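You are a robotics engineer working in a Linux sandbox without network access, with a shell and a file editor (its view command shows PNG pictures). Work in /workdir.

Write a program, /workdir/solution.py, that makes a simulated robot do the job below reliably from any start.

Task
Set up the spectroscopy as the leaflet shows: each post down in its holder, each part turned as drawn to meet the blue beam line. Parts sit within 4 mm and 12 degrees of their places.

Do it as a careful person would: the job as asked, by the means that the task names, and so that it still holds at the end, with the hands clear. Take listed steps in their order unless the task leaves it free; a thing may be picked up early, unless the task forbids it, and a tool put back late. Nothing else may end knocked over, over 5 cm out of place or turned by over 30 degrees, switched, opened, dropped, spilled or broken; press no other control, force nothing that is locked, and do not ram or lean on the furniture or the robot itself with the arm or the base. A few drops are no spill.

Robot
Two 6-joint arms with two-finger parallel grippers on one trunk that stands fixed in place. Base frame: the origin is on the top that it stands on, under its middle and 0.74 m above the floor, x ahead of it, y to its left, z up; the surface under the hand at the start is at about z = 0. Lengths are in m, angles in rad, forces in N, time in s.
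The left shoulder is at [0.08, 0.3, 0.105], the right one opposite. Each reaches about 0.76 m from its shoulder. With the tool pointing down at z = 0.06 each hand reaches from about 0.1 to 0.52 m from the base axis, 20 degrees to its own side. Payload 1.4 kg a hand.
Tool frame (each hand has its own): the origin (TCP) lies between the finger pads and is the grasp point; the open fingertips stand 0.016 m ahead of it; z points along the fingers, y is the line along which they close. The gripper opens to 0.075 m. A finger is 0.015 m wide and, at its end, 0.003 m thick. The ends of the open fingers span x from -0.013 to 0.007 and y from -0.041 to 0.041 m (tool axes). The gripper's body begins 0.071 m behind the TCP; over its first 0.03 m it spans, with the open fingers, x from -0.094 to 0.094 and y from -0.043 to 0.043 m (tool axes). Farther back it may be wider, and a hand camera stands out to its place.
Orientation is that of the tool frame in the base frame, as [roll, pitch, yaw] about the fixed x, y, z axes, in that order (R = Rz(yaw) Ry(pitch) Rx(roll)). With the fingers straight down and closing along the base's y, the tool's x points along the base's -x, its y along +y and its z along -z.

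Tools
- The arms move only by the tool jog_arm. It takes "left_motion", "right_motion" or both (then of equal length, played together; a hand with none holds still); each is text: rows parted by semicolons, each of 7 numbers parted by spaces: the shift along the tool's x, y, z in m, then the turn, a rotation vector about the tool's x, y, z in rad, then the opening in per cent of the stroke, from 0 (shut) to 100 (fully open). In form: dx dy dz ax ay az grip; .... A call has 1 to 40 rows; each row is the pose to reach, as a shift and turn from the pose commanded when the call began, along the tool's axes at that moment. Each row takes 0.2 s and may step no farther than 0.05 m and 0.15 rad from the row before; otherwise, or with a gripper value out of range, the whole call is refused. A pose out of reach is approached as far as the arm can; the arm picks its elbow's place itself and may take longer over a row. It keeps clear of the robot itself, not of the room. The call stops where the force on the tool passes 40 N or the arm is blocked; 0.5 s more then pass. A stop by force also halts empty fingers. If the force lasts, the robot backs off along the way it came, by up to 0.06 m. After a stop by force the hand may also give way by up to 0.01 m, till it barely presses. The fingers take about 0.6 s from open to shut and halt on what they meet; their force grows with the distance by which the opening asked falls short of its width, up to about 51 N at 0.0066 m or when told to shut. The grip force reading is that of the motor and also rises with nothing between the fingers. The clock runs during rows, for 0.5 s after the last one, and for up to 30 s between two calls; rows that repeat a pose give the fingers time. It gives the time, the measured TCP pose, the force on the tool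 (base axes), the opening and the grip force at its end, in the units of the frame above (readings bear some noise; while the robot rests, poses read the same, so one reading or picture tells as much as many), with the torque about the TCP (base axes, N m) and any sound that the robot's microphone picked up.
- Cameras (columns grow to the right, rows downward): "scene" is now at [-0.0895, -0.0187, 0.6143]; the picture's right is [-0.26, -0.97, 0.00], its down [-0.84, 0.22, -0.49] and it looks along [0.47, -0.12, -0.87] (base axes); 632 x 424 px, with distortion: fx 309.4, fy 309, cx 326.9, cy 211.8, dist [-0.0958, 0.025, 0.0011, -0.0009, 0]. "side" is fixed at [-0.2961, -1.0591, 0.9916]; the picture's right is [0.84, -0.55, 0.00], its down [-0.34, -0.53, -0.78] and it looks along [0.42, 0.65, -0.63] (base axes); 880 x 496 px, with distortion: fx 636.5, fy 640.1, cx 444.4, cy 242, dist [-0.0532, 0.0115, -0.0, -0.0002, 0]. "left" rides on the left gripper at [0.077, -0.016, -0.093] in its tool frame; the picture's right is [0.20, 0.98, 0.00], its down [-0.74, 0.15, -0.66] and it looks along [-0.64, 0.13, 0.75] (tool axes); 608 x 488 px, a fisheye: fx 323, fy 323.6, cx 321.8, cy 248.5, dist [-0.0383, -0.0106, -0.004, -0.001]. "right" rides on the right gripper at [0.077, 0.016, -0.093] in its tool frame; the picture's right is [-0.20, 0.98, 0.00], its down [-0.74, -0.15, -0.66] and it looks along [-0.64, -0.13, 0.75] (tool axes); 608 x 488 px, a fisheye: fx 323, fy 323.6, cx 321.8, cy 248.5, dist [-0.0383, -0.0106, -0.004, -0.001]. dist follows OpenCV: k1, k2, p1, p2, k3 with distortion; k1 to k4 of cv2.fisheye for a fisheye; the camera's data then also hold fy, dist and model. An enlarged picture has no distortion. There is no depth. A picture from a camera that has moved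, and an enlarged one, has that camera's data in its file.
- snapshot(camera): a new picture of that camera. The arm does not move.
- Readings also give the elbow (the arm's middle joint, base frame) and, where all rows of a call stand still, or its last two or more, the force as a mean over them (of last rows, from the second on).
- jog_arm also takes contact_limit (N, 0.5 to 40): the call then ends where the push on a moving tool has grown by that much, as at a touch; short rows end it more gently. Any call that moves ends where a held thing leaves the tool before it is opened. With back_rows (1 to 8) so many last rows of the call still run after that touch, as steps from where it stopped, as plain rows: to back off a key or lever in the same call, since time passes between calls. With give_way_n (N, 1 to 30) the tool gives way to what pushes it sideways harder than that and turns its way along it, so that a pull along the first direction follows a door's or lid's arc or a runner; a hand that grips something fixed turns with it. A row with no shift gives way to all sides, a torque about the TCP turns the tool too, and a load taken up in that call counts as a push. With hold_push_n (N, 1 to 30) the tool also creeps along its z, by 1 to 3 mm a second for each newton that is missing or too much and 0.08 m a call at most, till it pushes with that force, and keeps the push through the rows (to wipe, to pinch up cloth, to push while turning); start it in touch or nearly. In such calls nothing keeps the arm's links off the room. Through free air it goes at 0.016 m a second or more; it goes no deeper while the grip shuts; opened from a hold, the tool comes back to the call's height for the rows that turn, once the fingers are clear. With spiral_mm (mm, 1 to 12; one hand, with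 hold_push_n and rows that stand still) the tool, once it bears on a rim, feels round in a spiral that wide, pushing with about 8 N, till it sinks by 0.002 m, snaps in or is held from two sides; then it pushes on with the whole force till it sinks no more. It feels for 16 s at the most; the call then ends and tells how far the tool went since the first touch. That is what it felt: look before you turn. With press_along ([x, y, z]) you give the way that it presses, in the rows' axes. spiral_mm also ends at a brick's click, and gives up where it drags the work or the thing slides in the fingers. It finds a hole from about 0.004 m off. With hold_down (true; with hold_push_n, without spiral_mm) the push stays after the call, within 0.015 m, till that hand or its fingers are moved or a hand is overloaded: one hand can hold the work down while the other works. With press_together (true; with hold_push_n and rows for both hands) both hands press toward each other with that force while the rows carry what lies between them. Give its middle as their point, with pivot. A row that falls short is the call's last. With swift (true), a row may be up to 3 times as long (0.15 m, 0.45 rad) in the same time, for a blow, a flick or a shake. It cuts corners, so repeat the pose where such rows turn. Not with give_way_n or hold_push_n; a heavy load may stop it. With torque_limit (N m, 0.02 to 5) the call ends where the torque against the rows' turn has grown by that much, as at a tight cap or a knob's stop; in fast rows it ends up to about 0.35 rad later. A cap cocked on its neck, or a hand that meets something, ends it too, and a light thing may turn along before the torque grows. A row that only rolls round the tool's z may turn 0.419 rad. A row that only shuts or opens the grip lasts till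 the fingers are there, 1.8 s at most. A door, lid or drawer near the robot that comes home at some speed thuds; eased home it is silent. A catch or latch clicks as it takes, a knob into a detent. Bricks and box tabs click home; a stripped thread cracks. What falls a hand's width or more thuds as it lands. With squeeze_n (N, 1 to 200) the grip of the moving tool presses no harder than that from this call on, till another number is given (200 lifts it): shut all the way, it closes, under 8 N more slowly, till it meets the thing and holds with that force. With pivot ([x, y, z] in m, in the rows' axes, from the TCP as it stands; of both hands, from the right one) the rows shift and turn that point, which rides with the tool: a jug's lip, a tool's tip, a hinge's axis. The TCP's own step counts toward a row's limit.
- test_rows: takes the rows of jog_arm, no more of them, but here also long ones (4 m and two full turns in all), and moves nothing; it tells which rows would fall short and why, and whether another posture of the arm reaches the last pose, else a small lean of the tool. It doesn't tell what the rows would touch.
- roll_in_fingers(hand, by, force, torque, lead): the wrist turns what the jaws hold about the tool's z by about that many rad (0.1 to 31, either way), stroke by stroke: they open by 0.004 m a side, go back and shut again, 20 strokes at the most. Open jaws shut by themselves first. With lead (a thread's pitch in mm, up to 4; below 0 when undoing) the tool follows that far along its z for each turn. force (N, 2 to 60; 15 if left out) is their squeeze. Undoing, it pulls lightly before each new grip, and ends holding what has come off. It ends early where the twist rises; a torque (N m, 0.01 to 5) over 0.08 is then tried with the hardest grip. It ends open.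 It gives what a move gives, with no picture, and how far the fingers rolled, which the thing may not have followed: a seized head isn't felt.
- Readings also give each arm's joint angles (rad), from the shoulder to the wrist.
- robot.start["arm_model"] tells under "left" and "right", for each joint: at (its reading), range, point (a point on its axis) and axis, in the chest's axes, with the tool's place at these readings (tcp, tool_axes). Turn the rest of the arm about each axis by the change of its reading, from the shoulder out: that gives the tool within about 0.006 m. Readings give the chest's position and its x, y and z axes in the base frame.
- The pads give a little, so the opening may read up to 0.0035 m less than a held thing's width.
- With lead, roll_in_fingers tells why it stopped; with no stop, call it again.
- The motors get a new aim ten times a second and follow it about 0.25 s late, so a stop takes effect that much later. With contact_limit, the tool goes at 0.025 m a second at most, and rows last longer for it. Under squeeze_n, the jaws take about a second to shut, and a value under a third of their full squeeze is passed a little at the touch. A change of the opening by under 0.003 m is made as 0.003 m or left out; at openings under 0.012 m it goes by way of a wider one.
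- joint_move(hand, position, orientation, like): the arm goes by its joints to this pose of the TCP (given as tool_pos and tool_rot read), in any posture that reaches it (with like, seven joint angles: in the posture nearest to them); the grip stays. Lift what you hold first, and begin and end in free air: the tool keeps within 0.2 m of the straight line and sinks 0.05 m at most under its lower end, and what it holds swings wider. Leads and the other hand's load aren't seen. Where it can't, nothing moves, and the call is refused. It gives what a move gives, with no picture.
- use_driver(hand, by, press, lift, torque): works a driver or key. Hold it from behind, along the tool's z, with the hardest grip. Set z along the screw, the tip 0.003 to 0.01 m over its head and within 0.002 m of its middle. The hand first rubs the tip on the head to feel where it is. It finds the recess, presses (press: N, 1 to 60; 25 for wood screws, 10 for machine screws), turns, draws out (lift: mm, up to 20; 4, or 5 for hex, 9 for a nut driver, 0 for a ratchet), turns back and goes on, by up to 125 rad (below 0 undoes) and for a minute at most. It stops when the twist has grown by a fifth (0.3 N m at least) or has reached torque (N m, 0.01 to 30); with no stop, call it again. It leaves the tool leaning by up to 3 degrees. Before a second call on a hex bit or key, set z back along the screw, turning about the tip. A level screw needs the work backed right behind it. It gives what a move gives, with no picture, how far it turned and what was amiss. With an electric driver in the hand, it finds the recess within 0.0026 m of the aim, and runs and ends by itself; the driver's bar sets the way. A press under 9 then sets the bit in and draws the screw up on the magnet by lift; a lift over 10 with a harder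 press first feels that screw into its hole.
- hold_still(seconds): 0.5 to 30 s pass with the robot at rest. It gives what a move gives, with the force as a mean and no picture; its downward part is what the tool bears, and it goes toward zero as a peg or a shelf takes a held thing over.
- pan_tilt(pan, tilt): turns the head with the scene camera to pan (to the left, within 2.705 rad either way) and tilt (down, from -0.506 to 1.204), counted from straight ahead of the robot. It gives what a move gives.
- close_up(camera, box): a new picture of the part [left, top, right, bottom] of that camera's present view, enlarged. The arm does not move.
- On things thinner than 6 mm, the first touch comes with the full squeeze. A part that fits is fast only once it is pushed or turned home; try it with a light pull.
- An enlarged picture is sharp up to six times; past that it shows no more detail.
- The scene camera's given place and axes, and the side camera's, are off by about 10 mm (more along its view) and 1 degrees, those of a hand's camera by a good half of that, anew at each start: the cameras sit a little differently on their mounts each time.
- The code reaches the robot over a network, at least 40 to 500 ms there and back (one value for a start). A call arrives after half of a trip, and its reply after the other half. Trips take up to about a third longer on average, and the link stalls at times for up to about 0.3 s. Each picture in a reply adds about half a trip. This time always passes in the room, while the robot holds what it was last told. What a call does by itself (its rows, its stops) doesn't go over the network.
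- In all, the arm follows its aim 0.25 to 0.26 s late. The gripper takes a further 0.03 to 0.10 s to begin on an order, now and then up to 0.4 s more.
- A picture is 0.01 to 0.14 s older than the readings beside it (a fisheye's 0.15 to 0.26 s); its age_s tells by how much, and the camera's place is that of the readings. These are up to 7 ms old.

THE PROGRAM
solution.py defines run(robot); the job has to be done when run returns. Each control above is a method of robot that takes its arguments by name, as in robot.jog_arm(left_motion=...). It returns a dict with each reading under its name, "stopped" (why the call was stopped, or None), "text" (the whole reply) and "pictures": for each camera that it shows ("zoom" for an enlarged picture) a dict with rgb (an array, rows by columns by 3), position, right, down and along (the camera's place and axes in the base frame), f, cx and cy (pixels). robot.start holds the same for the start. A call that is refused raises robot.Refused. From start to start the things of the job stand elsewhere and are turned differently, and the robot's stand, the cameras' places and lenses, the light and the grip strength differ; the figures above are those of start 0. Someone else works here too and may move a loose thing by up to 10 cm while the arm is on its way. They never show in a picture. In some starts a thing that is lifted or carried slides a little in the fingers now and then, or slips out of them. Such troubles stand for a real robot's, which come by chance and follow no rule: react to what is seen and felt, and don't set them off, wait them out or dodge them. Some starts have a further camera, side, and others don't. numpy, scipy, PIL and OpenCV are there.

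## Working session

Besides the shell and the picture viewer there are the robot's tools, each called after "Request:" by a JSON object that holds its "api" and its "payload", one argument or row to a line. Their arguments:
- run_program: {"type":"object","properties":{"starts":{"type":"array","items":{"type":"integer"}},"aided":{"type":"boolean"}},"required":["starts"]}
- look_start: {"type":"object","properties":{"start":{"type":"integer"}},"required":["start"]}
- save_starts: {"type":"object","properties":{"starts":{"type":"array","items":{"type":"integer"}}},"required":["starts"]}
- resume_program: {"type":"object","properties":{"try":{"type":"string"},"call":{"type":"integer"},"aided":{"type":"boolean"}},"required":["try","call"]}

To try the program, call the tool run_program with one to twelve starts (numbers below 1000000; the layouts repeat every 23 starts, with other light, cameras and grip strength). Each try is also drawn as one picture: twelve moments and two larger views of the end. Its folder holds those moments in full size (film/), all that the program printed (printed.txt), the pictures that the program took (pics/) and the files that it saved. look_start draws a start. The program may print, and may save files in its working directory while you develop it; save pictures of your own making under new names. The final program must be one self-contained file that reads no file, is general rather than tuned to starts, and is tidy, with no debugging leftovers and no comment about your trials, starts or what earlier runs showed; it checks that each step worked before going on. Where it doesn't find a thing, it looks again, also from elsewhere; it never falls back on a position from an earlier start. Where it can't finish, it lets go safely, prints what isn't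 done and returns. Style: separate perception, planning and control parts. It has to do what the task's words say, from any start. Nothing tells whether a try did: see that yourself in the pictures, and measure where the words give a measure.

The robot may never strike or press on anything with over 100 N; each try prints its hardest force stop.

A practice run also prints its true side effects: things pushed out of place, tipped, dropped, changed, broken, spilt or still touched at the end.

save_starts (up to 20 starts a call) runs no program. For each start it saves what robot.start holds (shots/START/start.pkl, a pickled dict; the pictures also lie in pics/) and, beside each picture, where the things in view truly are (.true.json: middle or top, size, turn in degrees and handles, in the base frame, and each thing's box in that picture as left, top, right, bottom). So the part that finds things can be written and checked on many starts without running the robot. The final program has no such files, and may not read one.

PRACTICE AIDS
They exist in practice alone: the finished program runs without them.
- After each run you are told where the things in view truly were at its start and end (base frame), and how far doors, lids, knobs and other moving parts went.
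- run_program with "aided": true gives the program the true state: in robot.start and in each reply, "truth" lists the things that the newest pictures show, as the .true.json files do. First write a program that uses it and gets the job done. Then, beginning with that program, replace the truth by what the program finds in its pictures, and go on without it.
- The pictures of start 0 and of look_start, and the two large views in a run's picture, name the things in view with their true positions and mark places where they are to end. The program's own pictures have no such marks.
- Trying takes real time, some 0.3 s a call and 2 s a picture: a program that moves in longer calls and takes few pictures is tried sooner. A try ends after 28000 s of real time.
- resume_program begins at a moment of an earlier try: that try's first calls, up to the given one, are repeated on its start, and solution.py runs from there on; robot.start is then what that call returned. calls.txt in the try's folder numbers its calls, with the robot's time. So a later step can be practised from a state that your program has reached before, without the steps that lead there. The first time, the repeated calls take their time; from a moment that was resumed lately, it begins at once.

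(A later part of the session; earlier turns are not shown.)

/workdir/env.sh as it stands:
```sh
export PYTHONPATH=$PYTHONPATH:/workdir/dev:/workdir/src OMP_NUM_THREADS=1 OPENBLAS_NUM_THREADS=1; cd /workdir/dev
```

```bash
cd /workdir; for r in $(grep -l "slipped" runs/0[23]*/log.txt); do echo "== $r"; grep -B5 "PRINT.*slipped" $r | grep -v "dots\|holders" | cut -c1-170; done | head -150
```

```text
== runs/022_start69/log.txt
[ 302  291]    mv l 14 d 31.0 err [-1.8  0.4 -6.6] [ 0.4  1.1 -0.1] F [ 4.7 -1.1  1.2] w 35.0   
[ 304  291]   inhand 0.42 0.42 [1.1 0.1 0.7] [-0.7  0.2  0. ] v009_held
[ 308  295]    mv l 27 d 393.4 err [148.1  41.9  91.1] [-9.6 -6.9 33.2] F [-0.9  1.5  0.2] w 0.0  !! stopped in row 12 (left hand): the held thing left the tool; the comm
[ 309  296]    mv l 2 d 0.0 err [-0.1 -0.1  0.1] [ 0.   0.  -0.1] F [ 0.   0.2 -0.5] w 0.0   
[ 309  297]    mv l 1 d 0.0 err [-0.1 -0.1  0.1] [ 0.   0.  -0.1] F [0.6 0.5 0.1] w 0.0   
[ 309  297] PRINT the cradle slipped out of the fingers
== runs/022_start75/log.txt
[ 603  576]    mv r 13 d 30.2 err [-2.   3.8 -5.7] [ 1.3  0.7 -0.2] F [ 0.3 -1.8 -0.6] w 50.9   
[ 604  576]   inhand 0.48 0.48 [ 0.   0.3 -0.4] [ 0.1 -0.1 -0.2] v037_held
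[ 610  581]    mv r 30 d 358.1 err [ -85.  -189.1  -15.8] [ 57.3 -34.  -51.6] F [ 0.  -0.3  0.9] w 0.0  !! stopped in row 16 (right hand): the held thing left the tool; t
[ 610  582]    mv r 2 d 0.0 err [0. 0. 0.] [0. 0. 0.] F [ 0.5  0.  -0.1] w 0.0   
[ 611  583]    mv r 1 d 0.0 err [0. 0. 0.] [0. 0. 0.] F [-0.4 -0.9  0.2] w 0.0   
[ 611  583] PRINT the mirror slipped out of the fingers
== runs/023_start114/log.txt
[ 396  357]   inhand 0.54 0.54 [ 0.2 -0.  -0.1] [-0.1  0.   0.1] v022_held
[ 398  360]    mv l 10 d 10.4 err [-0.8 -0.1 -0.3] [ 0.2  0.2 -0.1] F [-2.1  0.7 -1.5] w 0.0  !! stopped in row 9 (left hand): the held thing left the tool; the commanded
[ 400  361]    mv l 2 d 0.0 err [ 0.1 -0.3 -0.2] [-0.  -0.  -0.1] F [-1.2  0.1 -0.1] w 0.0   
[ 400  362]    mv l 1 d 0.0 err [ 0.1 -0.3 -0.2] [-0.  -0.  -0.1] F [ 0.4 -0.1  0.3] w 0.0   
[ 400  362] PRINT the cube table slipped out of the fingers
== runs/024_start83/log.txt
[ 486  561]    mv r 1 d 0.0 err [0.3 0.4 0.1] [-0.  -0.1  0.1] F [ 1.7  0.4 -0.5] w 43.6   
[ 486  561]  closed mirror width 43.6 of 44.0 [-0.4 -0.3  0.1] [-0.1 -0.   0.2]
[ 488  563]    mv r 13 d 30.2 err [-5.6 -0.8 -3.5] [-0.1  0.9  0.3] F [ 0.8  0.1 -0.7] w 14.6  !! stopped in row 6 (right hand): the held thing left the tool; the command
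[ 490  565]    mv r 2 d 0.0 err [-0.4 -0.1 -0.3] [ 0.   0.1 -0.1] F [ 1.  -1.   0.2] w 14.0   
[ 491  566]    mv r 1 d 0.0 err [-0.4 -0.1 -0.3] [ 0.   0.1 -0.1] F [-0.3  0.5  0.7] w 14.0   
[ 491  566] PRINT the mirror slipped out of the fingers
== runs/024_start85/log.txt
[1079 1230]   inhand 0.55 0.55 [-0.2 -0.9  0.2] [ 0.3 -0.2 -2.4] v112_held
[1080 1230]    route 16 lack 1.5
[1082 1232]    mv l 30 d 101.2 err [ 53.9 -64.6  45.5] [  -3.6   -1.2 -149. ] F [ 1.4 -0.3 -2.2] w 0.0  !! stopped in row 5 (left hand): the held thing left the tool; the
[1083 1234]    mv l 2 d 0.0 err [ 0.7  0.1 -0.4] [-0.  -0.1 -0.1] F [-0.5  0.4  1.2] w 0.0   
[1083 1234]    mv l 1 d 0.0 err [ 0.7  0.1 -0.4] [-0.  -0.1 -0.1] F [-0.5  0.4 -0.7] w 0.0   
[1083 1234] PRINT the waveplate slipped out of the fingers
== runs/030_start140/log.txt
[ 599  652]    mv r 13 d 30.0 err [-3.6 -2.3 -4.5] [-0.9  1.1  0.2] F [-0.2 -0.6 -1. ] w 8.3   
[ 600  652]   inhand 0.42 0.42 [ 0.3  0.1 -0.2] [0.1 0.2 0.2] v024_held
[ 604  657]    mv r 25 d 163.3 err [ -9.3 -49.9  15.9] [-10.  -40.4   9.2] F [-0.3  0.2 -0.1] w 0.0  !! stopped in row 10 (right hand): the held thing left the tool; the 
[ 604  658]    mv r 2 d 0.0 err [0. 0. 0.] [ 0.  0. -0.] F [-0.5  0.  -0.3] w 0.0   
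[ 605  659]    mv r 1 d 0.0 err [0. 0. 0.] [ 0.  0. -0.] F [ 0.   0.1 -0.4] w 0.0   
[ 605  659] PRINT the mirror slipped out of the fingers
== runs/031_start142/log.txt
[ 853  830]    mv r 1 d 0.0 err [ 0.  -0.3  0.3] [-0.1 -0.   0.1] F [-0.4 -0.8  0.5] w 39.8   
[ 853  830]  closed mirror width 39.8 of 40.8 [0.8 0.5 0.6] [-0.  -0.1  0.3]
[ 854  831]    mv r 12 d 30.4 err [-0.6 -0.5 -1.7] [-0.1 -0.2  0. ] F [ 0.4  1.1 -0.8] w 0.0  !! stopped in row 6 (right hand): the held thing left the tool; the commande
[ 856  832]    mv r 2 d 0.0 err [-0.   0.3 -0.2] [0.1 0.  0. ] F [-0.2 -0.3  0.1] w 0.0   
[ 856  833]    mv r 1 d 0.0 err [-0.   0.3 -0.2] [0.1 0.  0. ] F [ 0.5 -0.6  0.5] w 0.0   
[ 856  833] PRINT the mirror slipped out of the fingers
== runs/031_start159/log.txt
[ 388  412]    mv l 13 d 30.0 err [ 0.7  1.1 -1.5] [ 0.5  0.1 -0.2] F [-1.2  0.  -2. ] w 50.6   
[ 389  412]   inhand 0.55 0.55 [ 0.  -0.1 -0.2] [-0.1 -0.4  0.3] v022_held
[ 393  416]    mv l 30 d 148.2 err [-18.2 105.2  -1.8] [-12.4  -0.7 145.1] F [ 1.1  1.3 -0.7] w 7.6  !! stopped in row 6 (left hand): the held thing left the tool; the co
[ 393  417]    mv l 2 d 0.0 err [ 0.6  1.  -0.5] [ 0.1 -0.   0.1] F [-0.2  0.1 -0.4] w 0.0   
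[ 394  418]    mv l 1 d 0.0 err [ 0.6  1.  -0.5] [ 0.1 -0.   0.1] F [0.  0.6 0.7] w 0.0   
[ 394  418] PRINT the mirror slipped out of the fingers
--
[ 438  465]    mv l 12 d 30.1 err [ 0.7 -0.  -2.7] [ 0. -0. -0.] F [ 0.2  1.  -1.3] w 39.9   
[ 439  465]   inhand 0.67 0.67 [ 1.3  0.  -0.7] [-0.4  0.5 -0.3] v025_held
[ 443  470]    mv l 25 d 175.2 err [-91.4 124.7  94.5] [  4.4   1.6 -35.6] F [-2.2 -0.8  0.6] w 0.0  !! stopped in row 6 (left hand): the held thing left the tool; the co
[ 444  470]    mv l 2 d 0.0 err [-0.3 -0.   0.4] [-0. -0.  0.] F [-1.  -0.2 -0.3] w 0.0   
[ 444  471]    mv l 1 d 0.0 err [-0.3 -0.   0.4] [-0. -0.  0.] F [-0.1  0.2  0.2] w 0.0   
[ 444  471] PRINT the mirror slipped out of the fingers
== runs/032_start141/log.txt
[ 237  278]    mv l 1 d 0.0 err [-0.  -0.1  0. ] [ 0. -0. -0.] F [0.4 0.2 0.1] w 35.2   
[ 237  278]  closed cradle width 35.2 of 36.0 [-0.6 -0.6 -0.9] [-0.3  0.2  0.3]
[ 238  280]    mv l 12 d 30.0 err [ 1.   0.5 -2.2] [ 0.1 -0.8 -0. ] F [ 2.5 -0.5  1. ] w 0.0  !! stopped in row 7 (left hand): the held thing left the tool; the commanded
[ 240  281]    mv l 2 d 0.0 err [-0.1  0.1  0. ] [ 0.2  0.  -0. ] F [ 0.5 -1.1 -0.1] w 0.0   
[ 240  282]    mv l 1 d 0.0 err [-0.1  0.1  0. ] [ 0.2  0.  -0. ] F [ 0.7 -0.8  0.5] w 0.0   
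[ 240  282] PRINT the cradle slipped out of the fingers
--
[1156 1308]    mv r 12 d 29.9 err [-4.5 -0.6 -3.7] [-0.2  1.1  0. ] F [ 0.5  0.1 -2. ] w 34.9   
[1157 1308]   inhand 0.72 0.72 [ 0.1 -0.4 -0.3] [ 0.2  0.1 -0.2] v104_held
[1162 1312]    mv r 26 d 318.6 err [ 156.7 -229.9   60. ] [  9.3 -21.6   2.9] F [1.3 0.6 1.5] w 14.1  !! stopped in row 6 (right hand): the held thing left the tool; the 
[1163 1314]    mv r 2 d 0.0 err [-0.1  0.3 -0.1] [-0.  0.  0.] F [-0.4  0.  -1.2] w 0.0   
[1163 1314]    mv r 1 d 0.0 err [-0.1  0.3 -0.1] [-0.  0.  0.] F [0.2 0.1 0.2] w 0.0   
[1163 1314] PRINT the jacket slipped out of the fingers
== runs/032_start150/log.txt
[1375 1472]    mv r 13 d 30.0 err [-3.3  2.1 -5. ] [ 0.5  1.  -0.3] F [ 0.3 -0.3 -2.1] w 34.9   
[1376 1472]   inhand 0.70 0.70 [ 0.2 -0.3 -0.7] [ 0.2 -0.1  0. ] v113_held
[1379 1476]    mv r 30 d 475.3 err [ -52.8 -438.2   10.7] [  14.   -14.8 -130. ] F [ 0.5 -0.3  0. ] w 0.0  !! stopped in row 6 (right hand): the held thing left the tool;
[1380 1477]    mv r 2 d 0.0 err [-0.1 -0.2 -0. ] [ 0.  -0.  -0.1] F [ 0.2  0.8 -0.2] w 0.0   
[1380 1478]    mv r 1 d 0.0 err [-0.1 -0.2 -0. ] [ 0.  -0.  -0.1] F [-0.5 -0.7  0.1] w 0.0   
[1380 1478] PRINT the jacket slipped out of the fingers
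--
[1426 1539]    mv r 1 d 0.0 err [ 0.4 -0.4  0.3] [ 0.2 -0.2 -0.1] F [ 1.1  0.3 -0.3] w 31.1   
[1426 1539]  closed jacket width 31.1 of 35.0 [0.6 0.1 1.3] [ 0.1 -0.5 -0.1]
[1428 1542]    mv r 12 d 30.3 err [ 0.2 -1.7  0.6] [-0.2  0.2 -0.5] F [ 2.1 -0.9 -0.2] w 0.0  !! stopped in row 7 (right hand): the held thing left the tool; the commande
[1429 1544]    mv r 2 d 0.0 err [ 0.3  0.4 -0. ] [ 0.  0. -0.] F [0.9 0.4 0.1] w 0.0   
[1430 1544]    mv r 1 d 0.0 err [ 0.3  0.4 -0. ] [ 0.  0. -0.] F [ 0.3  0.6 -0.1] w 0.0   
[1430 1544] PRINT the jacket slipped out of the fingers
== runs/033_start150/log.txt
[ 762  858]    mv r 12 d 29.9 err [ 0.7 -1.4 -7.9] [-0.8  0.5 -0.2] F [ 2.5  0.5 -0.7] w 11.5   
[ 764  858]   inhand 0.46 0.46 [-0.2 -0.1 -0.4] [ 0.3 -0.1  0.1] v060_held
[ 766  861]    mv r 28 d 341.6 err [ 332.3 -130.4   68. ] [ -0.3  -4.4 -21.6] F [0.8 0.  0.9] w 0.0  !! stopped in row 4 (right hand): the held thing left the tool; the c
[ 766  862]    mv r 2 d 0.0 err [ 0.   0.  -0.1] [-0. -0. -0.] F [0.5 1.  0.2] w 0.0   
[ 767  863]    mv r 1 d 0.0 err [ 0.   0.  -0.1] [-0. -0. -0.] F [ 1.2 -0.2  0.5] w 0.0   
[ 767  863] PRINT the mirror slipped out of the fingers
--
[1278 1438]    mv r 13 d 30.1 err [-3.3  3.8 -5. ] [0.8 1.2 0.3] F [ 1.  -0.4 -1.1] w 34.9   
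[1280 1438]   inhand 0.69 0.69 [ 0.5 -0.3 -0.4] [-0.1 -0.3  0.1] v107_held
[1283 1442]    mv r 30 d 474.2 err [ -24.8 -405.3   21.6] [  10.5  -12.1 -116.8] F [-0.6 -0.5  0.6] w 1.8  !! stopped in row 8 (right hand): the held thing left the tool;
[1284 1443]    mv r 2 d 0.0 err [-0.   0.6  0.1] [ 0.1 -0.   0.2] F [ 0.8  0.6 -0.1] w 0.0   
[1284 1444]    mv r 1 d 0.0 err [-0.   0.6  0.1] [ 0.1 -0.   0.2] F [0.7 0.4 0.9] w 0.0   
[1284 1444] PRINT the jacket slipped out of the fingers
== runs/035_start176/log.txt
[ 804  731]    mv r 12 d 30.0 err [ 0.6 -0.7  0.3] [-0.4 -0.4 -0.2] F [ 0.4  0.  -1.2] w 50.7   
[ 805  731]   inhand 0.57 0.57 [0.1 0.3 0.5] [-0.7 -0.4  0.7] v055_held
[ 809  733]    mv r 18 d 100.8 err [ -0.3 -84.   52.3] [-0.7 -0.7 12. ] F [ 0.7 -2.5 -0.1] w 0.0  !! stopped in row 4 (right hand): the held thing left the tool; the comm
[ 809  734]    mv r 2 d 0.0 err [ 0.1 -0.6 -0. ] [-0.2  0.  -0.1] F [-0.9 -0.1 -0.8] w 0.0   
[ 810  735]    mv r 1 d 0.0 err [ 0.1 -0.6 -0. ] [-0.2  0.  -0.1] F [ 0.2 -1.1  0.8] w 0.0   
[ 810  735] PRINT the mirror slipped out of the fingers
== runs/035_start177/log.txt
[1071 1043]   inhand 0.42 0.42 [ 0.2  0.1 -0.3] [0.  0.1 0.1] v077_held
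[1076 1043]    route 176 lack 4.4
[1078 1049]    mv l 30 d 219.8 err [117.7 156.   -5.3] [ 10.2  -1.3 -57.6] F [-2.4  0.  -1.6] w 7.0  !! stopped in row 5 (left hand): the held thing left the tool; the co
[1079 1050]    mv l 2 d 0.0 err [0.1 0.2 0.1] [ 0.  -0.1  0. ] F [-0.7 -0.4  0.3] w 0.0   
[1079 1051]    mv l 1 d 0.0 err [0.1 0.2 0.1] [ 0.  -0.1  0. ] F [-0.3  0.3 -0.6] w 0.0   
[1079 1051] PRINT the cell slipped out of the fingers
```

```bash
cd /workdir; cat src/plan.py
```

```text
from space import *
#--
# ======================================================================
# Planning, part 2: grasps, and the transfers that take a part to its place
# ======================================================================

BACK = 38 * MM
TIGHT = 2.5 * MM
TRANSFER_COST = 3.0
FEW_DIRECTIONS, MANY_DIRECTIONS = 24, 72
# How much wider than a part the fingers open, and where on their pads they take it, each with its cost.
SLACKS = ((16 * MM, 0.0), (8 * MM, 1.0))
PAD_POINTS = ((PAD, 0.0), (np.array([-0.5, 0, 11]) * MM, 0.9), (np.array([0.5, 0, 14.5]) * MM, 3.0))


class Grasp:
    """A pose of the tool in a part's frame. The part's own shape leaves the fingers so much slack."""

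    def __init__(self, tool, width, slack, cost):
        self.tool, self.width, self.slack, self.cost = tool, width, slack, cost


@lru_cache(maxsize=None)
def grasps_of(kind, count):
    """Every way to bring the fingers to one of a kind's grips, from so many directions round each.

    Only the finer choice has those that come from under a part which usually stands."""
    grasps, shape = [], kind.shape
    from_under = count > FEW_DIRECTIONS or not kind.has_post or not kind.stands

    def is_clear(tool, balls):
        centres = apply(tool, balls[:, :3])
        near = np.all(np.abs(centres - shape.middle) < shape.high - shape.middle + 1.2 * balls[:, 3:] + MM, axis=1)
        return not near.any() or (shape.distances(centres[near]) - 1.2 * balls[near, 3]).min() > MM

    def is_flat(point, axis, width, along):
        faces = point - 6 * MM * along + np.outer(SIGNS, axis) * width / 2
        return shape.depths(faces).min(1).max() < 0.7 * MM

    for point, axis, width, cost in kind.grips:
        shut = hand_balls(width + 3 * MM, 0)
        sweeps = [np.concatenate([hand_balls(width + slack * share, 0) - (0, 0, back, 0) for share in (0.6, 1)
                                  for back in (0, 7 * MM, 15 * MM, 25 * MM, BACK)]) for slack, _ in SLACKS]
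        astray = np.concatenate([finger_balls(width + 8 * MM) + (x * MM, 0, z * MM, 0)
                                 for x, z in ((-3, 0), (3, 0), (0, 4))])
        first = unit(np.cross(axis, X if abs(axis[0]) < 0.9 else Y))
        directions = [turn(axis * 2 * np.pi * k / count) @ first for k in range(count)]
        for closing, along in ((sign * axis, direction) for sign in SIGNS for direction in directions):
            axes = np.c_[np.cross(closing, along), closing, along]
            for pad, surcharge in PAD_POINTS[:2 + is_flat(point, axis, width, along)]:
                tool = pose(point - axes @ pad, axes)
                if (along[2] < 0.3 or from_under) and is_clear(tool, shut):
                    slack = next((slack for (slack, _), sweep in zip(SLACKS, sweeps) if is_clear(tool, sweep)), None)
                    surcharge += 4 * (kind.has_post and kind.stands and not is_clear(tool, astray))
                    grasps += [Grasp(tool, width, slack, cost + surcharge)] if slack else []
    return grasps


class Place:
    """A pose in which a part may be left: in a holder (by number), on carriers, or loose."""

    def __init__(self, where, cost=0.0, holder=None, carriers=(), final=False):
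        self.pose, self.cost, self.holder, self.carriers, self.final = where, cost, holder, carriers, final
        self.lift = 41 * MM if holder is not None else 30 * MM


class Rating:
    """What each grasp costs each arm at a place: to hold the part there (0), and to lift it too (1).

    Till an entry is checked for room, its cost is the least that it could be."""

    def __init__(self, place, count):
        self.place, self.costs = place, np.full((2, 2, count), np.inf)
        self.q, self.openings = np.zeros((3, 2, count, 6), np.float32), np.zeros((2, count))
        self.checked, self.batch = np.zeros((2, count), bool), 8


class Transfer:
    """One grasp of one arm takes a part from place to place, or swings it round in its holder."""

    def __init__(self, arm, grasp, source, target, openings, cost=0.0, swing=None):
        self.arm, self.grasp, self.source, self.target = arm, grasp, source, target
        self.openings, self.cost, self.swing = openings, cost, swing


def holder_of(world, part):
    """Number of the holder that a part's post is in, or None."""
    local = inverse(world.board) @ part.pose
    distances = np.linalg.norm(HOLDERS - local[:2, 3], axis=1)
    inside = distances.min() < 5 * MM and local[2, 2] > 0.98 and local[2, 3] < HOLDER_TOP - 5 * MM
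    return int(distances.argmin()) if part.kind.has_post and inside else None


def in_holder(world, number, yaw):
    return world.board @ pose((*HOLDERS[number], HOLDER_FLOOR), turn(Z * yaw))


class Planner:
    """Finds the cheapest chain of transfers that brings one part to one of its goals.

    Shunned are tool poses (arm, pose, cost) at which something went wrong before. Ignored things count as absent."""

    def __init__(self, world, arms, space_of, part, grasps, shunned, ignored=()):
        self.world, self.arms, self.space_of, self.part = world, arms, space_of, part
        self.grasps, self.shunned, self.ignored = list(grasps), shunned, [part, *ignored]
        self.bearer = next((arm for arm in arms if arm.held is part), None)
        if self.bearer:
            self.grasps.append(Grasp(inverse(self.bearer.hold), self.bearer.grasp.width, self.bearer.grasp.slack, 0.0))
        self.tools, self.widths, self.slacks, self.own_costs = (
            np.array([getattr(grasp, name) for grasp in self.grasps]) for name in ("tool", "width", "slack", "cost"))
        self.start = self.rate(Place(part.pose, holder=None if self.bearer else holder_of(world, part),
                                     carriers=world.under(part)))
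        self.riders = [rider for rider in world.riders(part) if rider not in ignored]
        if self.riders:
            self.start.costs[1] = np.inf
        if self.bearer:
            self.start.costs[:], self.start.checked[:] = np.inf, True
            self.start.costs[1, arms.index(self.bearer), -1] = 0

    def rate(self, place):
        """Rates the grasps at a place by reach, by lean and by how flatly the camera looks."""
        rating, tools = Rating(place, len(self.grasps)), place.pose @ self.tools
        tips = np.array([(x, y, 15.5, 0) for x in (-5.3, 6.6) for y in (-1, 1)]) * MM
        heights = [moved_balls(tools, balls)[..., 2] - balls[:, 3] for balls in (tips, HAND_CORNERS)]
        floor = BOARD_TOP if place.holder is not None else 0.0
        numbers = np.flatnonzero((heights[0].min(1) - np.abs(tools[:, 2, 1]) * self.widths / 2 > floor)
                                 & (heights[1].min(1) > floor) & (tools[:, 2, 2] < -0.07))
        tools = tools[numbers]
        for side, arm in enumerate(self.arms):
            q, margins = arm.solve(np.array([tools, tools @ pose(-Z * BACK), pose(Z * place.lift) @ tools]))
            margins = np.minimum.accumulate(np.where(np.abs(q - q[0]).max(2) < 0.8, margins, -1))[1:]
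            lean = np.arccos(-tools[:, 2, 2].clip(-1, 1))
            cost = (lean / 0.9) ** 2 + self.own_costs[numbers] / 2
            cost += 2 * ramp(lean, 0.7, 1.3) * (place.holder is not None)
            cost += 1.2 * ramp(tools[:, 2, :3] @ unit(arm.model.camera[:3, 3] - PAD), 0.65, 0.25)
            for tool, surcharge in ((tool, surcharge) for other, tool, surcharge in self.shunned if other is arm):
                apart = np.linalg.norm((tools - tool)[:, :3] / (0.6, 0.6, 0.6, 0.03), axis=(1, 2))
                cost = cost + surcharge * np.exp(-apart ** 2)
            rating.q[:, side, numbers] = q
            rating.costs[:, side, numbers] = np.where(margins > 0.03, cost + 1.5 * ramp(margins, 0.15, 0.03), np.inf)
        return rating

    def check(self, rating, side, order):
        """Adds the cost of lacking room and sight to a batch of an arm's grasps, taken in this order."""
        numbers = order[~rating.checked[side, order] & np.isfinite(rating.costs[0, side, order])][:rating.batch]
        rating.checked[side, numbers], rating.batch = True, min(2 * rating.batch, 128)
        arm, place = self.arms[side], rating.place
        space, least = self.space_of(arm, self.ignored, place.carriers), np.full((2, len(numbers)), np.inf)
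        lens, tools, widths = arm.model.camera[:3, 3], place.pose @ self.tools[numbers], self.widths[numbers]
        shut = np.zeros(len(numbers))
        for width in np.unique(widths):
            shut[widths == width] = space.room(moved_balls(tools[widths == width], finger_balls(width)))
        for slack, surcharge in SLACKS:
            openings = np.minimum(widths + slack, STROKE)
            worth = (self.slacks[numbers] >= slack) & (least[1] > surcharge + 0.5)
            for opening in np.unique(openings[worth]):
                some = np.flatnonzero(worth & (openings == opening))
                taken, backed, lifted = rating.q[:, side, numbers[some]].astype(float)
                q = np.r_[np.linspace(taken, backed, 4), [lifted]].reshape(-1, 6)
                room, own = np.minimum.accumulate(space.gaps(q, opening)[:2].reshape(2, 5, -1), axis=1)[:, -2:]
                room = np.minimum(room, shut[some])
                costs = 5 * ramp(room, 15 * MM, TIGHT) ** 2 + 5 * ramp(own, 25 * MM, 4 * MM) ** 2 + surcharge
                costs += 14 * ramp(room, TIGHT, MM) + 14 * ramp(own, 4 * MM, -MM)
                costs[(room < MM) | (own < -MM)] = np.inf
                better = (costs[1] < least[1, some]) | (np.isinf(least[1, some]) & (costs[0] < least[0, some]))
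                least[:, some[better]], rating.openings[side, numbers[some[better]]] = costs[:, better], opening
        sight = np.array([(*(lens + share * (PAD - lens)), (4 + 10 * share) * MM) for share in (0.25, 0.4, 0.55, 0.7)])
        least += 4 * ramp(space.room(moved_balls(tools, sight)), 0, -10 * MM)
        if place.holder is not None or place.final:
            cameras = arm.model.tool(rating.q[2, side, numbers].astype(float)) @ arm.model.camera
            sights = apply(self.world.board, DOTS) - cameras[:, None, :3, 3]
            dots = ((unit(sights) @ cameras[:, :3, 2:3])[..., 0] > 0.8).sum(1)
            least += 2 * ramp(dots, 25, 5)
        rating.costs[:, side, numbers] += least

    def cost_of_picking(self):
        while True:
            costs = self.start.costs[1]
            side, number = np.unravel_index(np.argmin(costs), costs.shape)
            if self.start.checked[side, number] or np.isinf(costs[side, number]):
                return costs[side, number]
            self.check(self.start, side, np.argsort(costs[side], kind="stable"))

    def links(self, source, ratings):
        """The best transfer from a rated place to each of the others: (target, cost, costs, ratings passed, swing)."""
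        for target in ratings:
            yield target, source.costs[1] + target.costs[1], [source, target], None
        ring = [rating for rating in ratings if rating.place.holder == source.place.holder is not None]
        for sign in SIGNS:
            swings = [(sign * (heading(r.place.pose) - heading(source.place.pose)) + 0.01) % (2 * np.pi) - 0.01
                      for r in ring]
            passed, last_swing, worst = [source], 0.0, source.costs[0]
            for swing, target in sorted(zip(swings, ring), key=lambda pair: pair[0]):
                if swing - last_swing > 0.6:
                    break
                steady = np.abs(target.q[0] - passed[-1].q[0]).max(2) < 1.0
                worst = np.where(steady, np.maximum(worst, target.costs[0]), np.inf)
                passed, last_swing = passed + [target], swing
                yield target, source.costs[0] + worst + 0.2 * swing - 1.0, passed, sign * swing

    def shortest(self, ratings, limit):
        """Cost and links of the cheapest chain by the ratings as they stand."""
        chains, done = {self.start: (0.0, [])}, set()
        to_come = TRANSFER_COST - 1 + min(rating.costs[0].min() for rating in ratings if rating.place.final), 0.0
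        while len(done) < len(chains):
            source = min((r for r in chains if r not in done), key=lambda r: chains[r][0] + to_come[r.place.final])
            cost, chain = chains[source]
            if source.place.final:
                return cost, chain
            done.add(source)
            for target, costs, passed, swing in self.links(source, ratings):
                total = cost + TRANSFER_COST + costs.min() + target.place.cost
                if total + to_come[target.place.final] < limit and total < chains.get(target, (np.inf,))[0]:
                    chains[target] = (total, chain + [(costs, passed, swing)])
        return np.inf, []

    def cheapest(self, ratings, limit=60.0):
        """Checks the room along the cheapest chain till one holds. Gives its cost and its transfers."""
        while True:
            cost, chain = self.shortest(ratings, limit)
            transfers, sure = [], True
            for costs, passed, swing in chain:
                side, number = np.unravel_index(np.argmin(costs), costs.shape)
                for rating in passed:
                    if not rating.checked[side, number]:
                        self.check(rating, side, np.argsort(costs[side], kind="stable"))
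                        sure = False
                ends = passed[0], passed[-1]
                transfers.append(Transfer(self.arms[side], self.grasps[number], *(end.place for end in ends),
                                          [end.openings[side, number] for end in ends], costs[side, number], swing))
            if sure:
                return cost, transfers

    def is_free(self, place, margin):
        points, holder = apply(place.pose, self.part.shape.hull_points), place.holder
        passed = [self.world.plate, *self.ignored, *self.riders, *place.carriers]
        return all(thing.shape.distances(apply(inverse(thing.pose), points)).min() > margin
                   for thing in self.world.things(but=passed + ([] if holder is None else [self.world.holders[holder]]))
                   if np.linalg.norm(thing.centre - points[0]) < thing.shape.radius + 0.15)

    def holder_places(self, number, yaws, cost):
        places = [Place(in_holder(self.world, number, yaw), cost, number) for yaw in yaws]
        return [place for place in places if self.is_free(place, 3 * MM)]

    def table_spots(self):
        """Free spots of the table, among the things that are known to stand on it."""
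        things, kind = self.world.things(but=[self.part]), self.part.kind
        hull = ConvexHull([thing.centre[:2] for thing in things + [self.part]] + self.world.trodden).equations
        spots, chosen = grid_over(((0.15, 0.55), (-0.6, 0.6)), 0.02), []
        spots = spots[(spots[:, :2] @ hull[:, :2].T + hull[:, 2]).max(1) < 0]
        room = np.min([thing.shape.distances(apply(inverse(thing.pose), spots + Z * z)) for thing in things
                       for z in (0.02, 0.07)], axis=0)
        room = np.minimum(room - kind.shape.radius, 0.05)
        for wish in [self.part.centre] + [(x, y * s, 0) for x, y in ((0.25, 0.05), (0.35, 0.35)) for s in SIGNS]:
            apart = np.min([np.linalg.norm(spots - other, axis=1) for other in chosen + [Z]], axis=0)
            chosen.append(spots[np.argmax(room - 0.15 * np.linalg.norm(spots - wish, axis=1) - (apart < 0.08))])
        return chosen

    def table_places(self):
        """Places on the table, with the part lying as it does or, by a quarter turn at most, nearer to its usual way.

        To lay down a part that stands on its post is costly, and to balance it on its post is the last resort."""
        shape, kind, up = self.part.shape, self.part.kind, self.part.pose[2, :3]
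        rests = [rest @ twin[:3, :3] for rest in kind.usual_rests + kind.other_rests for twin in kind.symmetries]
        steady = [rest for rest in rests if not kind.has_post or rest[2, 2] < 0.9]
        present = max(steady, key=lambda rest: rest[2] @ up)
        usual = kind.usual_rests[0] if not kind.has_post or not kind.stands else present
        between = max(steady, key=lambda rest: min(rest[2] @ up, rest[2] @ kind.usual_rests[0][2]))
        chosen = [usual] if kind.name == "cell" and abs(up[0]) < 0.5 else [present, between, usual]
        chosen += [np.eye(3)] * (kind.has_post and kind.stands)
        chosen = [rest for k, rest in enumerate(chosen) if all(rest[2] @ other[2] < 0.99 for other in chosen[:k])]
        poses = [pose(spot - rotation @ shape.middle * (1, 1, 0) - Z * lowest(shape, pose(rotation=rotation)), rotation)
                 for spot in self.table_spots() for rotation in (spin @ rest for rest in chosen for spin in spins(8))]
        places = [Place(where, 1.5 + kind.has_post * (10.0 if where[2, 2] > 0.9 else 4.5 * (up[2] > 0.9)))
                  for where in poses]
        return [place for place in places if self.is_free(place, 10 * MM) and PLATE.distances(
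            apply(inverse(self.world.board) @ place.pose, shape.hull_points) * (1, 1, 0) + Z * 0.015).min() > 5 * MM]

    def spare_places(self, barred=None):
        """Places to leave the part in for a while: empty holders other than the barred one, and the table."""
        taken = [barred] + [holder_of(self.world, part) for part in self.world.parts if not part.held]
        numbers = [number for number in range(len(HOLDERS)) if number not in taken and self.part.kind.has_post]
        return [place for number in numbers
                for place in self.holder_places(number, np.arange(6) * np.pi / 3, 1.0)] + self.table_places()

    def leave(self, places):
        """Transfers that bring the part to any one of the places."""
        ratings = [self.rate(Place(p.pose, p.cost, p.holder, p.carriers, final=True)) for p in places]
        transfers = self.cheapest(ratings)[1] if places else []
        for transfer in transfers:
            transfer.target = next(place for place in places if place.pose is transfer.target.pose)
        return transfers

    def plan(self, goals, thorough):
        """Cost and transfers to one of the goals, by way of other places only where that pays."""
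        if not self.is_free(goals[0], MM):
            return np.inf, []
        ratings, own = [self.rate(goal) for goal in goals], goals[0].holder
        best = self.cheapest(ratings)
        if own is not None and (best[0] > TRANSFER_COST + 5 or self.start.place.holder == own):
            yaw = heading(inverse(self.world.board) @ goals[0].pose)
            yaws = [yaw + k * np.pi / 6 for k in range(12) if k % (12 // self.part.kind.fold)]
            ratings += [self.rate(place) for place in self.holder_places(own, yaws, 0.0)]
            best = self.cheapest(ratings)
        if thorough and best[0] > 2 * TRANSFER_COST + 6 and np.isfinite(self.start.costs[1]).any():
            ratings += [self.rate(place) for place in self.spare_places(own)]
            best = self.cheapest(ratings, min(best[0] + 0.01, 60.0))
        return best
```

```bash
cd /workdir; cat src/fit.py; sed -n '1,60p' src/search.py; grep -n "class .*Trouble\|class Trouble" -A8 src/*.py | head -70
```

```text
from view import *
from body import *
#--
# ======================================================================
# Perception, part 2: fitting a shape to a picture
# ======================================================================

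# By so many pixels a whole outline may seem too large or too small, which makes its distance unsure.
SIZE_DOUBT = 0.5


def hidden(view, points, blockers):
    """Which points lie outside the picture or behind one of the blockers (things, or rows of balls)."""
    eye = view.pose[:3, 3]
    result = ~view.inside(view.project(points))
    rays, depth = unit(points - eye), np.linalg.norm(points - eye, axis=1)
    for blocker in blockers:
        is_thing = isinstance(blocker, Thing)
        balls = np.r_[blocker.centre, blocker.shape.radius + MM][None] if is_thing else blocker
        along = np.clip(rays @ (balls[:, :3] - eye).T, 0, depth[:, None])
        distance = ((balls[:, :3] - eye) ** 2).sum(1) - 2 * along * (rays @ (balls[:, :3] - eye).T) + along ** 2
        behind = (distance < balls[:, 3] ** 2).any(1) & ~result
        if is_thing and behind.any():
            back = inverse(blocker.pose)
            behind[behind] = blocker.shape.hides(apply(back, points[behind]), apply(back, eye), blocker.halo)
        result |= behind
    return result


class EdgeMatches:
    """For each edge point of a shape in sight, the picture's edges along its normal."""

    def __init__(self, view, shape, where, reach, blockers):
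        numbers, contour = shape.seen_edges(apply(inverse(where), view.pose[:3, 3]))
        points = apply(where, shape.edge[numbers])
        pixels = view.project(points)
        tangent = view.project(points + MM * shape.edge_along[numbers] @ where[:3, :3].T) - pixels
        length = np.minimum(np.linalg.norm(tangent, axis=1) / (MM * view.scale(points)), 1)
        weight = length * np.where(contour, 1.0, 0.6 * shape.edge_sharp[numbers])
        keep = (length > 0.2) & ~hidden(view, points, blockers)
        self.in_sight = weight[keep].sum() / (weight.sum() + 1e-9)
        self.points, self.pixels, self.weight = shape.edge[numbers[keep]], pixels[keep], weight[keep]
        self.normal = unit(tangent[keep])[:, ::-1] * (1, -1)
        _, tensor, floor = layers(view)
        steps = np.arange(-np.ceil(reach) - 1, np.ceil(reach) + 1.1)
        spots = self.pixels[:, None] + steps[:, None] * self.normal[:, None]
        profile = across(sample(tensor, spots), self.normal[:, :1], self.normal[:, 1:])
        before, here, after = profile[:, :-2], profile[:, 1:-1], profile[:, 2:]
        peak = np.maximum(np.where((here > before) & (here >= after), here, 0) - floor, 0)
        bend = np.maximum(2 * here - before - after, 1e-9)
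        self.offset = steps[1:-1] + np.clip(0.5 * (after - before) / bend, -0.5, 0.5)
        self.clear, self.strong = peak / (peak + floor), peak / (peak + 0.08)

    def met(self, spread):
        """How well each point is met by an edge, and how well it would be by chance."""
        met = [(self.clear * np.exp(-0.5 * (self.offset / spread - at) ** 2)).max(1, initial=0)
               for at in (0, -5, -3.5, 3.5, 5)]
        return met[0], np.mean(met[1:], axis=0)

    def length_met(self, spread):
        """The length of the picture's edges that are explained, and that of the shape's; overlaps count once."""
        met, chance = self.met(spread)
        apart = (self.pixels[:, None] - self.pixels).astype(np.float32)
        aside = (apart * self.normal[:, None]).sum(2)
        crowd = np.exp(-(apart ** 2).sum(2) / 72 - aside ** 2 / 9) * (self.normal @ self.normal.T) ** 2
        return (met - 0.5 * chance - 0.15) @ (1 / crowd.sum(1)), (1 / crowd.sum(1)).sum()

    def share_met(self, spread):
        """The share of the edges that are met beyond chance, all directions counting about alike."""
        met, chance = self.met(spread)
        angles = np.arctan2(self.normal[:, 1], self.normal[:, 0])
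        weights = self.weight * np.cos(angles - np.arange(6)[:, None] * np.pi / 6) ** 10
        counts = weights.sum(1) / (weights.sum() + 1e-9)
        chance = 0.6 * chance @ weights.T / (weights.sum(1) + 1e-9)
        shares = np.maximum(weights @ met / (weights.sum(1) + 1e-9) - chance, 0) / (1 - chance)
        return float(np.average((shares + 0.02) ** 0.3, weights=counts ** 0.25 + 1e-9) ** (1 / 0.3))


def pose_error(where, reference, middle):
    """Shift of a shape's middle and its turn, from a reference pose, in the world's axes."""
    return np.r_[apply(where, middle) - apply(reference, middle), turn_vector(where[:3, :3] @ reference[:3, :3].T)]


def belief(reference, shifts, turns, axes=np.eye(3)):
    """A pose that is expected, with its information matrix from the spreads along and about the axes."""
    frame = np.kron(np.eye(2), axes)
    return reference, frame @ np.diag(np.r_[shifts * np.ones(3), turns * np.ones(3)] ** -2.0) @ frame.T


def fit_pose(view, shape, where, beliefs, blockers, reach=4 * MM):
    """Moves a shape till its edges lie on the picture's. Gives the pose and its information matrix."""
    first = max(reach * view.scale(apply(where, shape.middle)), 2.5)
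    for pixel_reach in np.r_[np.geomspace(first, 2, 2 + int(np.log(first / 2) / 0.45)), 2]:
        matches = EdgeMatches(view, shape, where, pixel_reach, blockers)
        spread = pixel_reach / 2.5
        for _ in range(3):
            centre, points = apply(where, shape.middle), apply(where, matches.points)
            pixels = view.project(points + 1e-4 * np.r_[[np.zeros(3)], np.eye(3)][:, None])
            slope = (((pixels[1:] - pixels[0]) * matches.normal).sum(2) / 1e-4).T
            slope = np.c_[slope, np.cross(points - centre, slope)]
            miss = matches.offset - ((pixels[0] - matches.pixels) * matches.normal).sum(1, keepdims=True)
            vote = (matches.clear * (0.15 + matches.strong) * np.exp(-0.5 * (miss / spread) ** 2)) ** 2
            total = vote.sum(1) + 1e-12
            weight = 0.5 * matches.weight * np.sqrt(total) / (np.sqrt(total) + 0.15) / (1 + spread ** 2)
            information = slope.T @ (slope * weight[:, None])
            pull = slope.T @ (weight * (vote * miss).sum(1) / total)
            nearer = np.r_[centre - view.pose[:3, 3], 0, 0, 0] * SIZE_DOUBT / (shape.radius * view.scale(centre))
            unsure = np.eye(6) - np.outer(information @ nearer, nearer) / (1 + nearer @ information @ nearer)
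            information, pull = unsure @ information, unsure @ pull
            for reference, strength in beliefs:
                information = information + strength
                pull = pull - strength @ pose_error(where, reference, shape.middle)
            step = np.linalg.solve(information + np.diag([3e3] * 3 + [5] * 3), pull)
            where = shifted(turned_about(where, centre, turn(step[3:])), step[:3])
    return where, information


def edge_spread(view, shape, where):
    return np.clip(0.5 * MM * view.scale(apply(where, shape.middle)), 0.8, 2.0)


def likeness(view, shape, where, blockers):
    """How well the picture bears a pose out, from 0 to 1, and the share of the shape that is in sight."""
    spread = edge_spread(view, shape, where)
    matches = EdgeMatches(view, shape, where, 6 * spread, blockers)
    numbers, slant = shape.seen_skin(apply(inverse(where), view.pose[:3, 3]))
    points = apply(where, shape.skin[numbers])
    weight = slant * PAINT_WEIGHTS[shape.skin_paint[numbers]] * ~hidden(view, points, blockers)
    colours = sample(layers(view)[0], view.project(points))
    fits = view.paints(colours[None])[shape.skin_paint[numbers], 0, np.arange(len(numbers))]
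    glaring = (colours > 235).sum(1) > 1
    paint = float(np.maximum(fits, 0.6 * glaring) @ weight / (weight.sum() + 1e-9))
    return matches.share_met(spread) * paint * ramp(matches.in_sight, 0.05, 0.3), matches.in_sight


def rival_fit(view, shape, where, starts, expected, blockers):
    """A fit from one of the starts that the picture bears out clearly better than the given pose, or None."""
    spread = edge_spread(view, shape, where)
    met, length = EdgeMatches(view, shape, where, 6 * spread, blockers).length_met(spread)
    least, best_gain, best = max(likeness(view, shape, where, blockers)[0], 0.25), 0.0, None
    for start in starts:
        fit = fit_pose(view, shape, start, [expected], blockers, 5 * MM)
        if likeness(view, shape, fit[0], blockers)[0] > least:
            error = np.linalg.norm(pose_error(fit[0], where, shape.middle).reshape(2, 3), axis=1)
            gain = (EdgeMatches(view, shape, fit[0], 6 * spread, blockers).length_met(spread)[0] - met) / (length + 1)
            gain -= min(0.03 + error @ (6, 0.35), 0.2)
            if gain > best_gain:
                best_gain, best = gain, fit
    return best
from fit import *
#--
# ======================================================================
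# Perception, part 3: searching a picture for a shape
# ======================================================================

def scan(view, shape, turns, spot, grain, steps=7):
    """Tries a shape, lying in each of the turns, at places round a spot on its level.

    Gives (score, pose) for the best place of each turn."""
    turns, eye = np.asarray(turns), view.pose[:3, 3]
    origins = np.c_[spot[:2] - (turns @ shape.middle)[:, :2], spot[2] - (turns[:, 2] @ shape.corners.T).min(1)]
    glances = [shape.glance(rotation.T @ (eye - origin)) for rotation, origin in zip(turns, origins)]
    edges, faces = (np.array(column) for column in zip(*glances))
    count, back = edges.shape[1], turns.swapaxes(1, 2)
    points = np.concatenate([shape.edge[edges], shape.skin[faces]], 1) @ back + origins[:, None]
    factor = max(1.0, 1.3 ** round(np.log(0.5 * grain * view.scale(points.mean((0, 1)))) / np.log(1.3)))
    maps = view.coarse(factor)
    pixels, by_x, by_y = ((view.project(points + grain * axis) + 0.5) / factor + 1 for axis in (0, X, Y))
    tangent = (view.project(points[:, :count] + MM * shape.edge_along[edges] @ back) + 0.5) / factor + 1
    tangent -= pixels[:, :count]
    direction = np.round(np.arctan2(-tangent[..., 0], tangent[..., 1]) * 8 / np.pi).astype(int) % 8
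    layer = np.c_[direction, 8 + shape.skin_paint[faces]] * maps[0].size
    shifts = np.mgrid[-steps:steps + 1, -steps:steps + 1].reshape(2, -1).astype(np.float32)
    index = layer[..., None].astype(np.int32)
    for k, stride, size in ((0, 1, maps.shape[2]), (1, maps.shape[2], maps.shape[1])):
        slopes = np.stack([by_x[..., k] - pixels[..., k], by_y[..., k] - pixels[..., k], pixels[..., k]], -1)
        places = slopes.astype(np.float32) @ np.r_[shifts, np.ones_like(shifts[:1])]
        index = index + np.clip(places, 0, size - 1).astype(np.int32) * np.int32(stride)
    values = maps.ravel().take(index)
    scores = np.maximum(values[:, :count].mean(1, np.float32), 0) * values[:, count:].mean(1, np.float32) / 120 ** 2
    best = scores.argmax(1)
    return [(scores[k, b], pose(origins[k] + grain * np.r_[shifts[:, b], 0], turns[k])) for k, b in enumerate(best)]


def best_guesses(guesses, shape, twins, count):
    """The best of the scored poses, leaving out those close to a better one."""
    kept = []
    for guess in sorted(guesses, key=lambda g: -g[0])[:40 * count]:
        errors = [pose_error(guess[1] @ twin, other[1], shape.middle) for other in kept for twin in twins]
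        if all(np.linalg.norm(e[:3]) > 0.2 * shape.radius or np.linalg.norm(e[3:]) > 0.4 for e in errors):
            kept.append(guess)
            if len(kept) == count:
                break
    return kept


def shows_paint(view, paint, points, radius):
    """Whether the picture has some of that paint (None: some edges) within a radius of each point."""
    factor = 1.3 ** 3
    maps, reach = view.coarse(factor), radius * view.scale(points) / factor
    found = maps[8 + PAINTS.index(paint)] > 70 if paint else maps[:8].max(0) > 40
    sums, pixels = cv2.integral(found.astype(np.uint8)), view.project(points) / factor + 1
    (left, top), (right, bottom) = (np.clip(pixels + s * reach[:, None], 0, found.shape[::-1]).astype(int).T
                                    for s in SIGNS)
    area = sums[bottom, right] - sums[top, right] - sums[bottom, left] + sums[top, left]
    return area * (radius / reach) ** 2 > 60 * MM ** 2


def board_dots(view, board):
src/geom.py:14:class Trouble(Exception):
src/geom.py-15-    """A step did not go as planned. Trying it the same way again counts as costlier by so much."""
src/geom.py-16-
src/geom.py-17-    cost = 2.0
src/geom.py-18-
src/geom.py-19-
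src/geom.py:20:class Barred(Trouble):
src/geom.py-21-    """The arm can't get to a pose."""
src/geom.py-22-
src/geom.py-23-    cost = 8.0
src/geom.py-24-
src/geom.py-25-
src/geom.py:26:class Changed(Trouble):
src/geom.py-27-    """Things are not as they were when the step was planned."""
src/geom.py-28-
src/geom.py-29-    cost = 0.3
src/geom.py-30-
src/geom.py-31-
src/geom.py:32:class BoardInDoubt(Trouble):
src/geom.py-33-    """The breadboard may not be where it was."""
src/geom.py-34-
src/geom.py-35-    cost = 1.0
src/geom.py-36-
src/geom.py-37-
src/geom.py:38:class Lost(Trouble):
src/geom.py-39-    """A part is not where it was thought to be."""
src/geom.py-40-
src/geom.py-41-    def __init__(self, part, how):
src/geom.py-42-        super().__init__(f"the {part.kind.name} {how}")
src/geom.py-43-        self.part = part
src/geom.py-44-
src/geom.py-45-
src/geom.py-46-# ======================================================================
```

```bash
cd /workdir; . ./env.sh; cat ../src/calib.py | sed -n '1,60p'; sed -n '1,50p' ../src/view.py; grep -n "LEAFLET" -B1 -A3 ../src/parts.py | head -40; grep -n "def sight_board" -A22 ../src/search.py ../src/calib.py
```

```text
from world import *
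#--
# ======================================================================
# Perception, part 5: calibrating the cameras and the arms on the board's dots
# ======================================================================

# Corners of a finger's outline as its camera sees it, in mm, y counted from the pad.
FINGER_OUTLINE = np.array([(6.5, 22.8, -48.5), (6.7, 7.45, -12.4), (6.7, 2.5, 14.8), (5.9, 0, 14.8), (-6, -0.3, 13.3),
                           (-45.4, 1.9, -30.9)]) * MM


def sight_board(view, board, blockers):
    """Fits the board's dots in a view whose camera may be off by some centimetres and degrees."""
    turns = [board[:3, :3] @ turn(Z * angle) for angle in np.arange(-0.15, 0.16, 0.05)]
    score, seen = find_fixture([view], BOARD, "black", turns, area_round(board[:3, 3], 0.055), 8 * MM, blockers, 0.06)
    trace('calshot', score)
    return fit_dots(view, seen) if score > 0.2 else None


def calibrate_head(views, board, blockers):
    """Gives the error of the scene camera's mount and the board's pose."""
    for first in (True, False):
        fits = [(view.lens and sight_board(view, board, blockers)) if first else fit_dots(view, board, 4 * MM)
                for view in views]
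        sightings = [(view, *fit) for view, fit in zip(views, fits) if fit]
        if not sightings:
            raise Trouble("the breadboard's dots were not found")

        def misses(x):
            flat = pose((*x[6:8], 0), turn(Z * x[8]))
            return np.concatenate([x[:6] / 0.012] + [
                pose_error(view.stated @ nudge(x) @ local, flat, middle) / np.repeat([0.5 * MM, 0.003], 3)
                for view, local, middle in sightings])

        x = least_squares(misses, np.r_[np.zeros(6), board[:2, 3], heading(board)], loss="soft_l1").x
        board = pose((*x[6:8], 0), turn(Z * x[8]))
        for view in views:
            view.pose = view.stated @ nudge(x)
    return nudge(x), board


def camera_from_fingers(views, opening, stated):
    """The pose of a hand's camera in the frame of its fingers, from their dark outline."""
    picture = np.percentile([view.rgb.mean(2) for view in views], 75, axis=0).astype(np.float32)
    picture = cv2.GaussianBlur(np.log(picture + 15), (0, 0), 0.8)
    lines = [np.linspace(a, b, 2 * count + 1)[1::2]
             for a, b, count in zip(FINGER_OUTLINE, FINGER_OUTLINE[1:], (16, 12, 3, 3, 24))]
    ahead = np.concatenate([line + 0.01 * (line[-1] - line[0]) for line in lines])
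    both = np.array([np.concatenate([(points + Y * opening / 2) * (1, sign, 1) for sign in SIGNS])
                     for points in (np.concatenate(lines), ahead)])

    def outline_at(x):
        pixels = views[0].pixels(apply(inverse(stated @ nudge(x)), both))
        return pixels[0], unit(pixels[1] - pixels[0])[:, ::-1] * (1, -1) * np.repeat([1, -1], len(ahead))[:, None]

    def contrast(x):
        pixels, outward = outline_at(x)
        return np.tanh(3 * (sample(picture, pixels + 4 * outward) - sample(picture, pixels - 4 * outward))).sum()

    x = max((np.r_[shift * MM, 0, 0, 0] for shift in np.mgrid[-12:13:2, -12:13:2, -21:22:3].reshape(3, -1).T),
from shape import *
#--
# ======================================================================
# Perception, part 1: pictures and their cameras
# ======================================================================

PLUS, SQUARE = cv2.getStructuringElement(cv2.MORPH_CROSS, (3, 3)), np.ones((5, 5), np.uint8)
# A lens blurs the light itself, so edges lie truest in that, not in the picture's values.
LIGHT = np.linspace(0, 1, 256, dtype=np.float32) ** 2.2 + 0.02


class View:
    """One picture with its lens and the pose of its camera."""

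    def __init__(self, picture):
        self.rgb = np.ascontiguousarray(picture["rgb"])
        self.size = self.rgb.shape[1::-1]
        self.focal = np.array([picture["f"], picture.get("fy", picture["f"])], float)
        self.centre = np.array([picture["cx"], picture["cy"]], float) - 0.5
        self.lens = picture.get("model") if picture.get("dist") is not None else None
        self.dist = np.asarray(picture["dist"], float) if self.lens else None
        left, _, right = np.linalg.svd(np.array([picture[k] for k in ("right", "down", "along")], float).T)
        self.stated = pose(picture["position"], left @ right)
        self.pose, self.on_dots = self.stated, False
        self.open, self.openings = np.full(self.rgb.shape[:2], 255, np.uint8), 0

    def pixels(self, local):
        """Pixels of points given in the camera's frame."""
        x, y, z = local[..., 0], local[..., 1], local[..., 2]
        k = self.dist
        if self.lens == "fisheye":
            r = np.hypot(x, y) + 1e-12
            t = np.minimum(np.arctan2(r, z), 1.45)
            t2 = t * t
            scale = t * (1 + t2 * (k[0] + t2 * (k[1] + t2 * (k[2] + t2 * k[3])))) / r
            x, y = x * scale, y * scale
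        else:
            z = np.maximum(z, 1e-3)
            x, y = x / z, y / z
            if self.lens:
                r2 = np.minimum(x * x + y * y, 4.0)
                scale = 1 + r2 * (k[0] + r2 * (k[1] + r2 * k[4]))
                x, y = (x * scale + 2 * k[2] * x * y + k[3] * (r2 + 2 * x * x),
                        y * scale + k[2] * (r2 + 2 * y * y) + 2 * k[3] * x * y)
        return np.stack([x, y], -1) * self.focal + self.centre

    def project(self, points):
        return self.pixels(apply(inverse(self.pose), points))

    def rays(self, pixels):
180-LEAN = turn(Y * np.radians(28))
181:LEAFLET = Shape([solid([LEAN @ (x, y, z) for x in (0, 2) for y in (-210, 210) for z in (1, 302)], "grey")],
182-                [outline([LEAN @ corner for corner in ((0, -y, 7), (0, y, 7), (0, y, z), (0, -y, z))], LEAN @ -X)
183-                 for y, z in ((202, 140), (67.5, 271))], spacing=12 * MM)
184-
../src/calib.py:12:def sight_board(view, board, blockers):
../src/calib.py-13-    """Fits the board's dots in a view whose camera may be off by some centimetres and degrees."""
../src/calib.py-14-    turns = [board[:3, :3] @ turn(Z * angle) for angle in np.arange(-0.15, 0.16, 0.05)]
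../src/calib.py-15-    score, seen = find_fixture([view], BOARD, "black", turns, area_round(board[:3, 3], 0.055), 8 * MM, blockers, 0.06)
../src/calib.py-16-    trace('calshot', score)
../src/calib.py-17-    return fit_dots(view, seen) if score > 0.2 else None
../src/calib.py-18-
../src/calib.py-19-
../src/calib.py-20-def calibrate_head(views, board, blockers):
../src/calib.py-21-    """Gives the error of the scene camera's mount and the board's pose."""
../src/calib.py-22-    for first in (True, False):
../src/calib.py-23-        fits = [(view.lens and sight_board(view, board, blockers)) if first else fit_dots(view, board, 4 * MM)
../src/calib.py-24-                for view in views]
../src/calib.py-25-        sightings = [(view, *fit) for view, fit in zip(views, fits) if fit]
../src/calib.py-26-        if not sightings:
../src/calib.py-27-            raise Trouble("the breadboard's dots were not found")
../src/calib.py-28-
../src/calib.py-29-        def misses(x):
../src/calib.py-30-            flat = pose((*x[6:8], 0), turn(Z * x[8]))
../src/calib.py-31-            return np.concatenate([x[:6] / 0.012] + [
../src/calib.py-32-                pose_error(view.stated @ nudge(x) @ local, flat, middle) / np.repeat([0.5 * MM, 0.003], 3)
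../src/calib.py-33-                for view, local, middle in sightings])
../src/calib.py-34-
```

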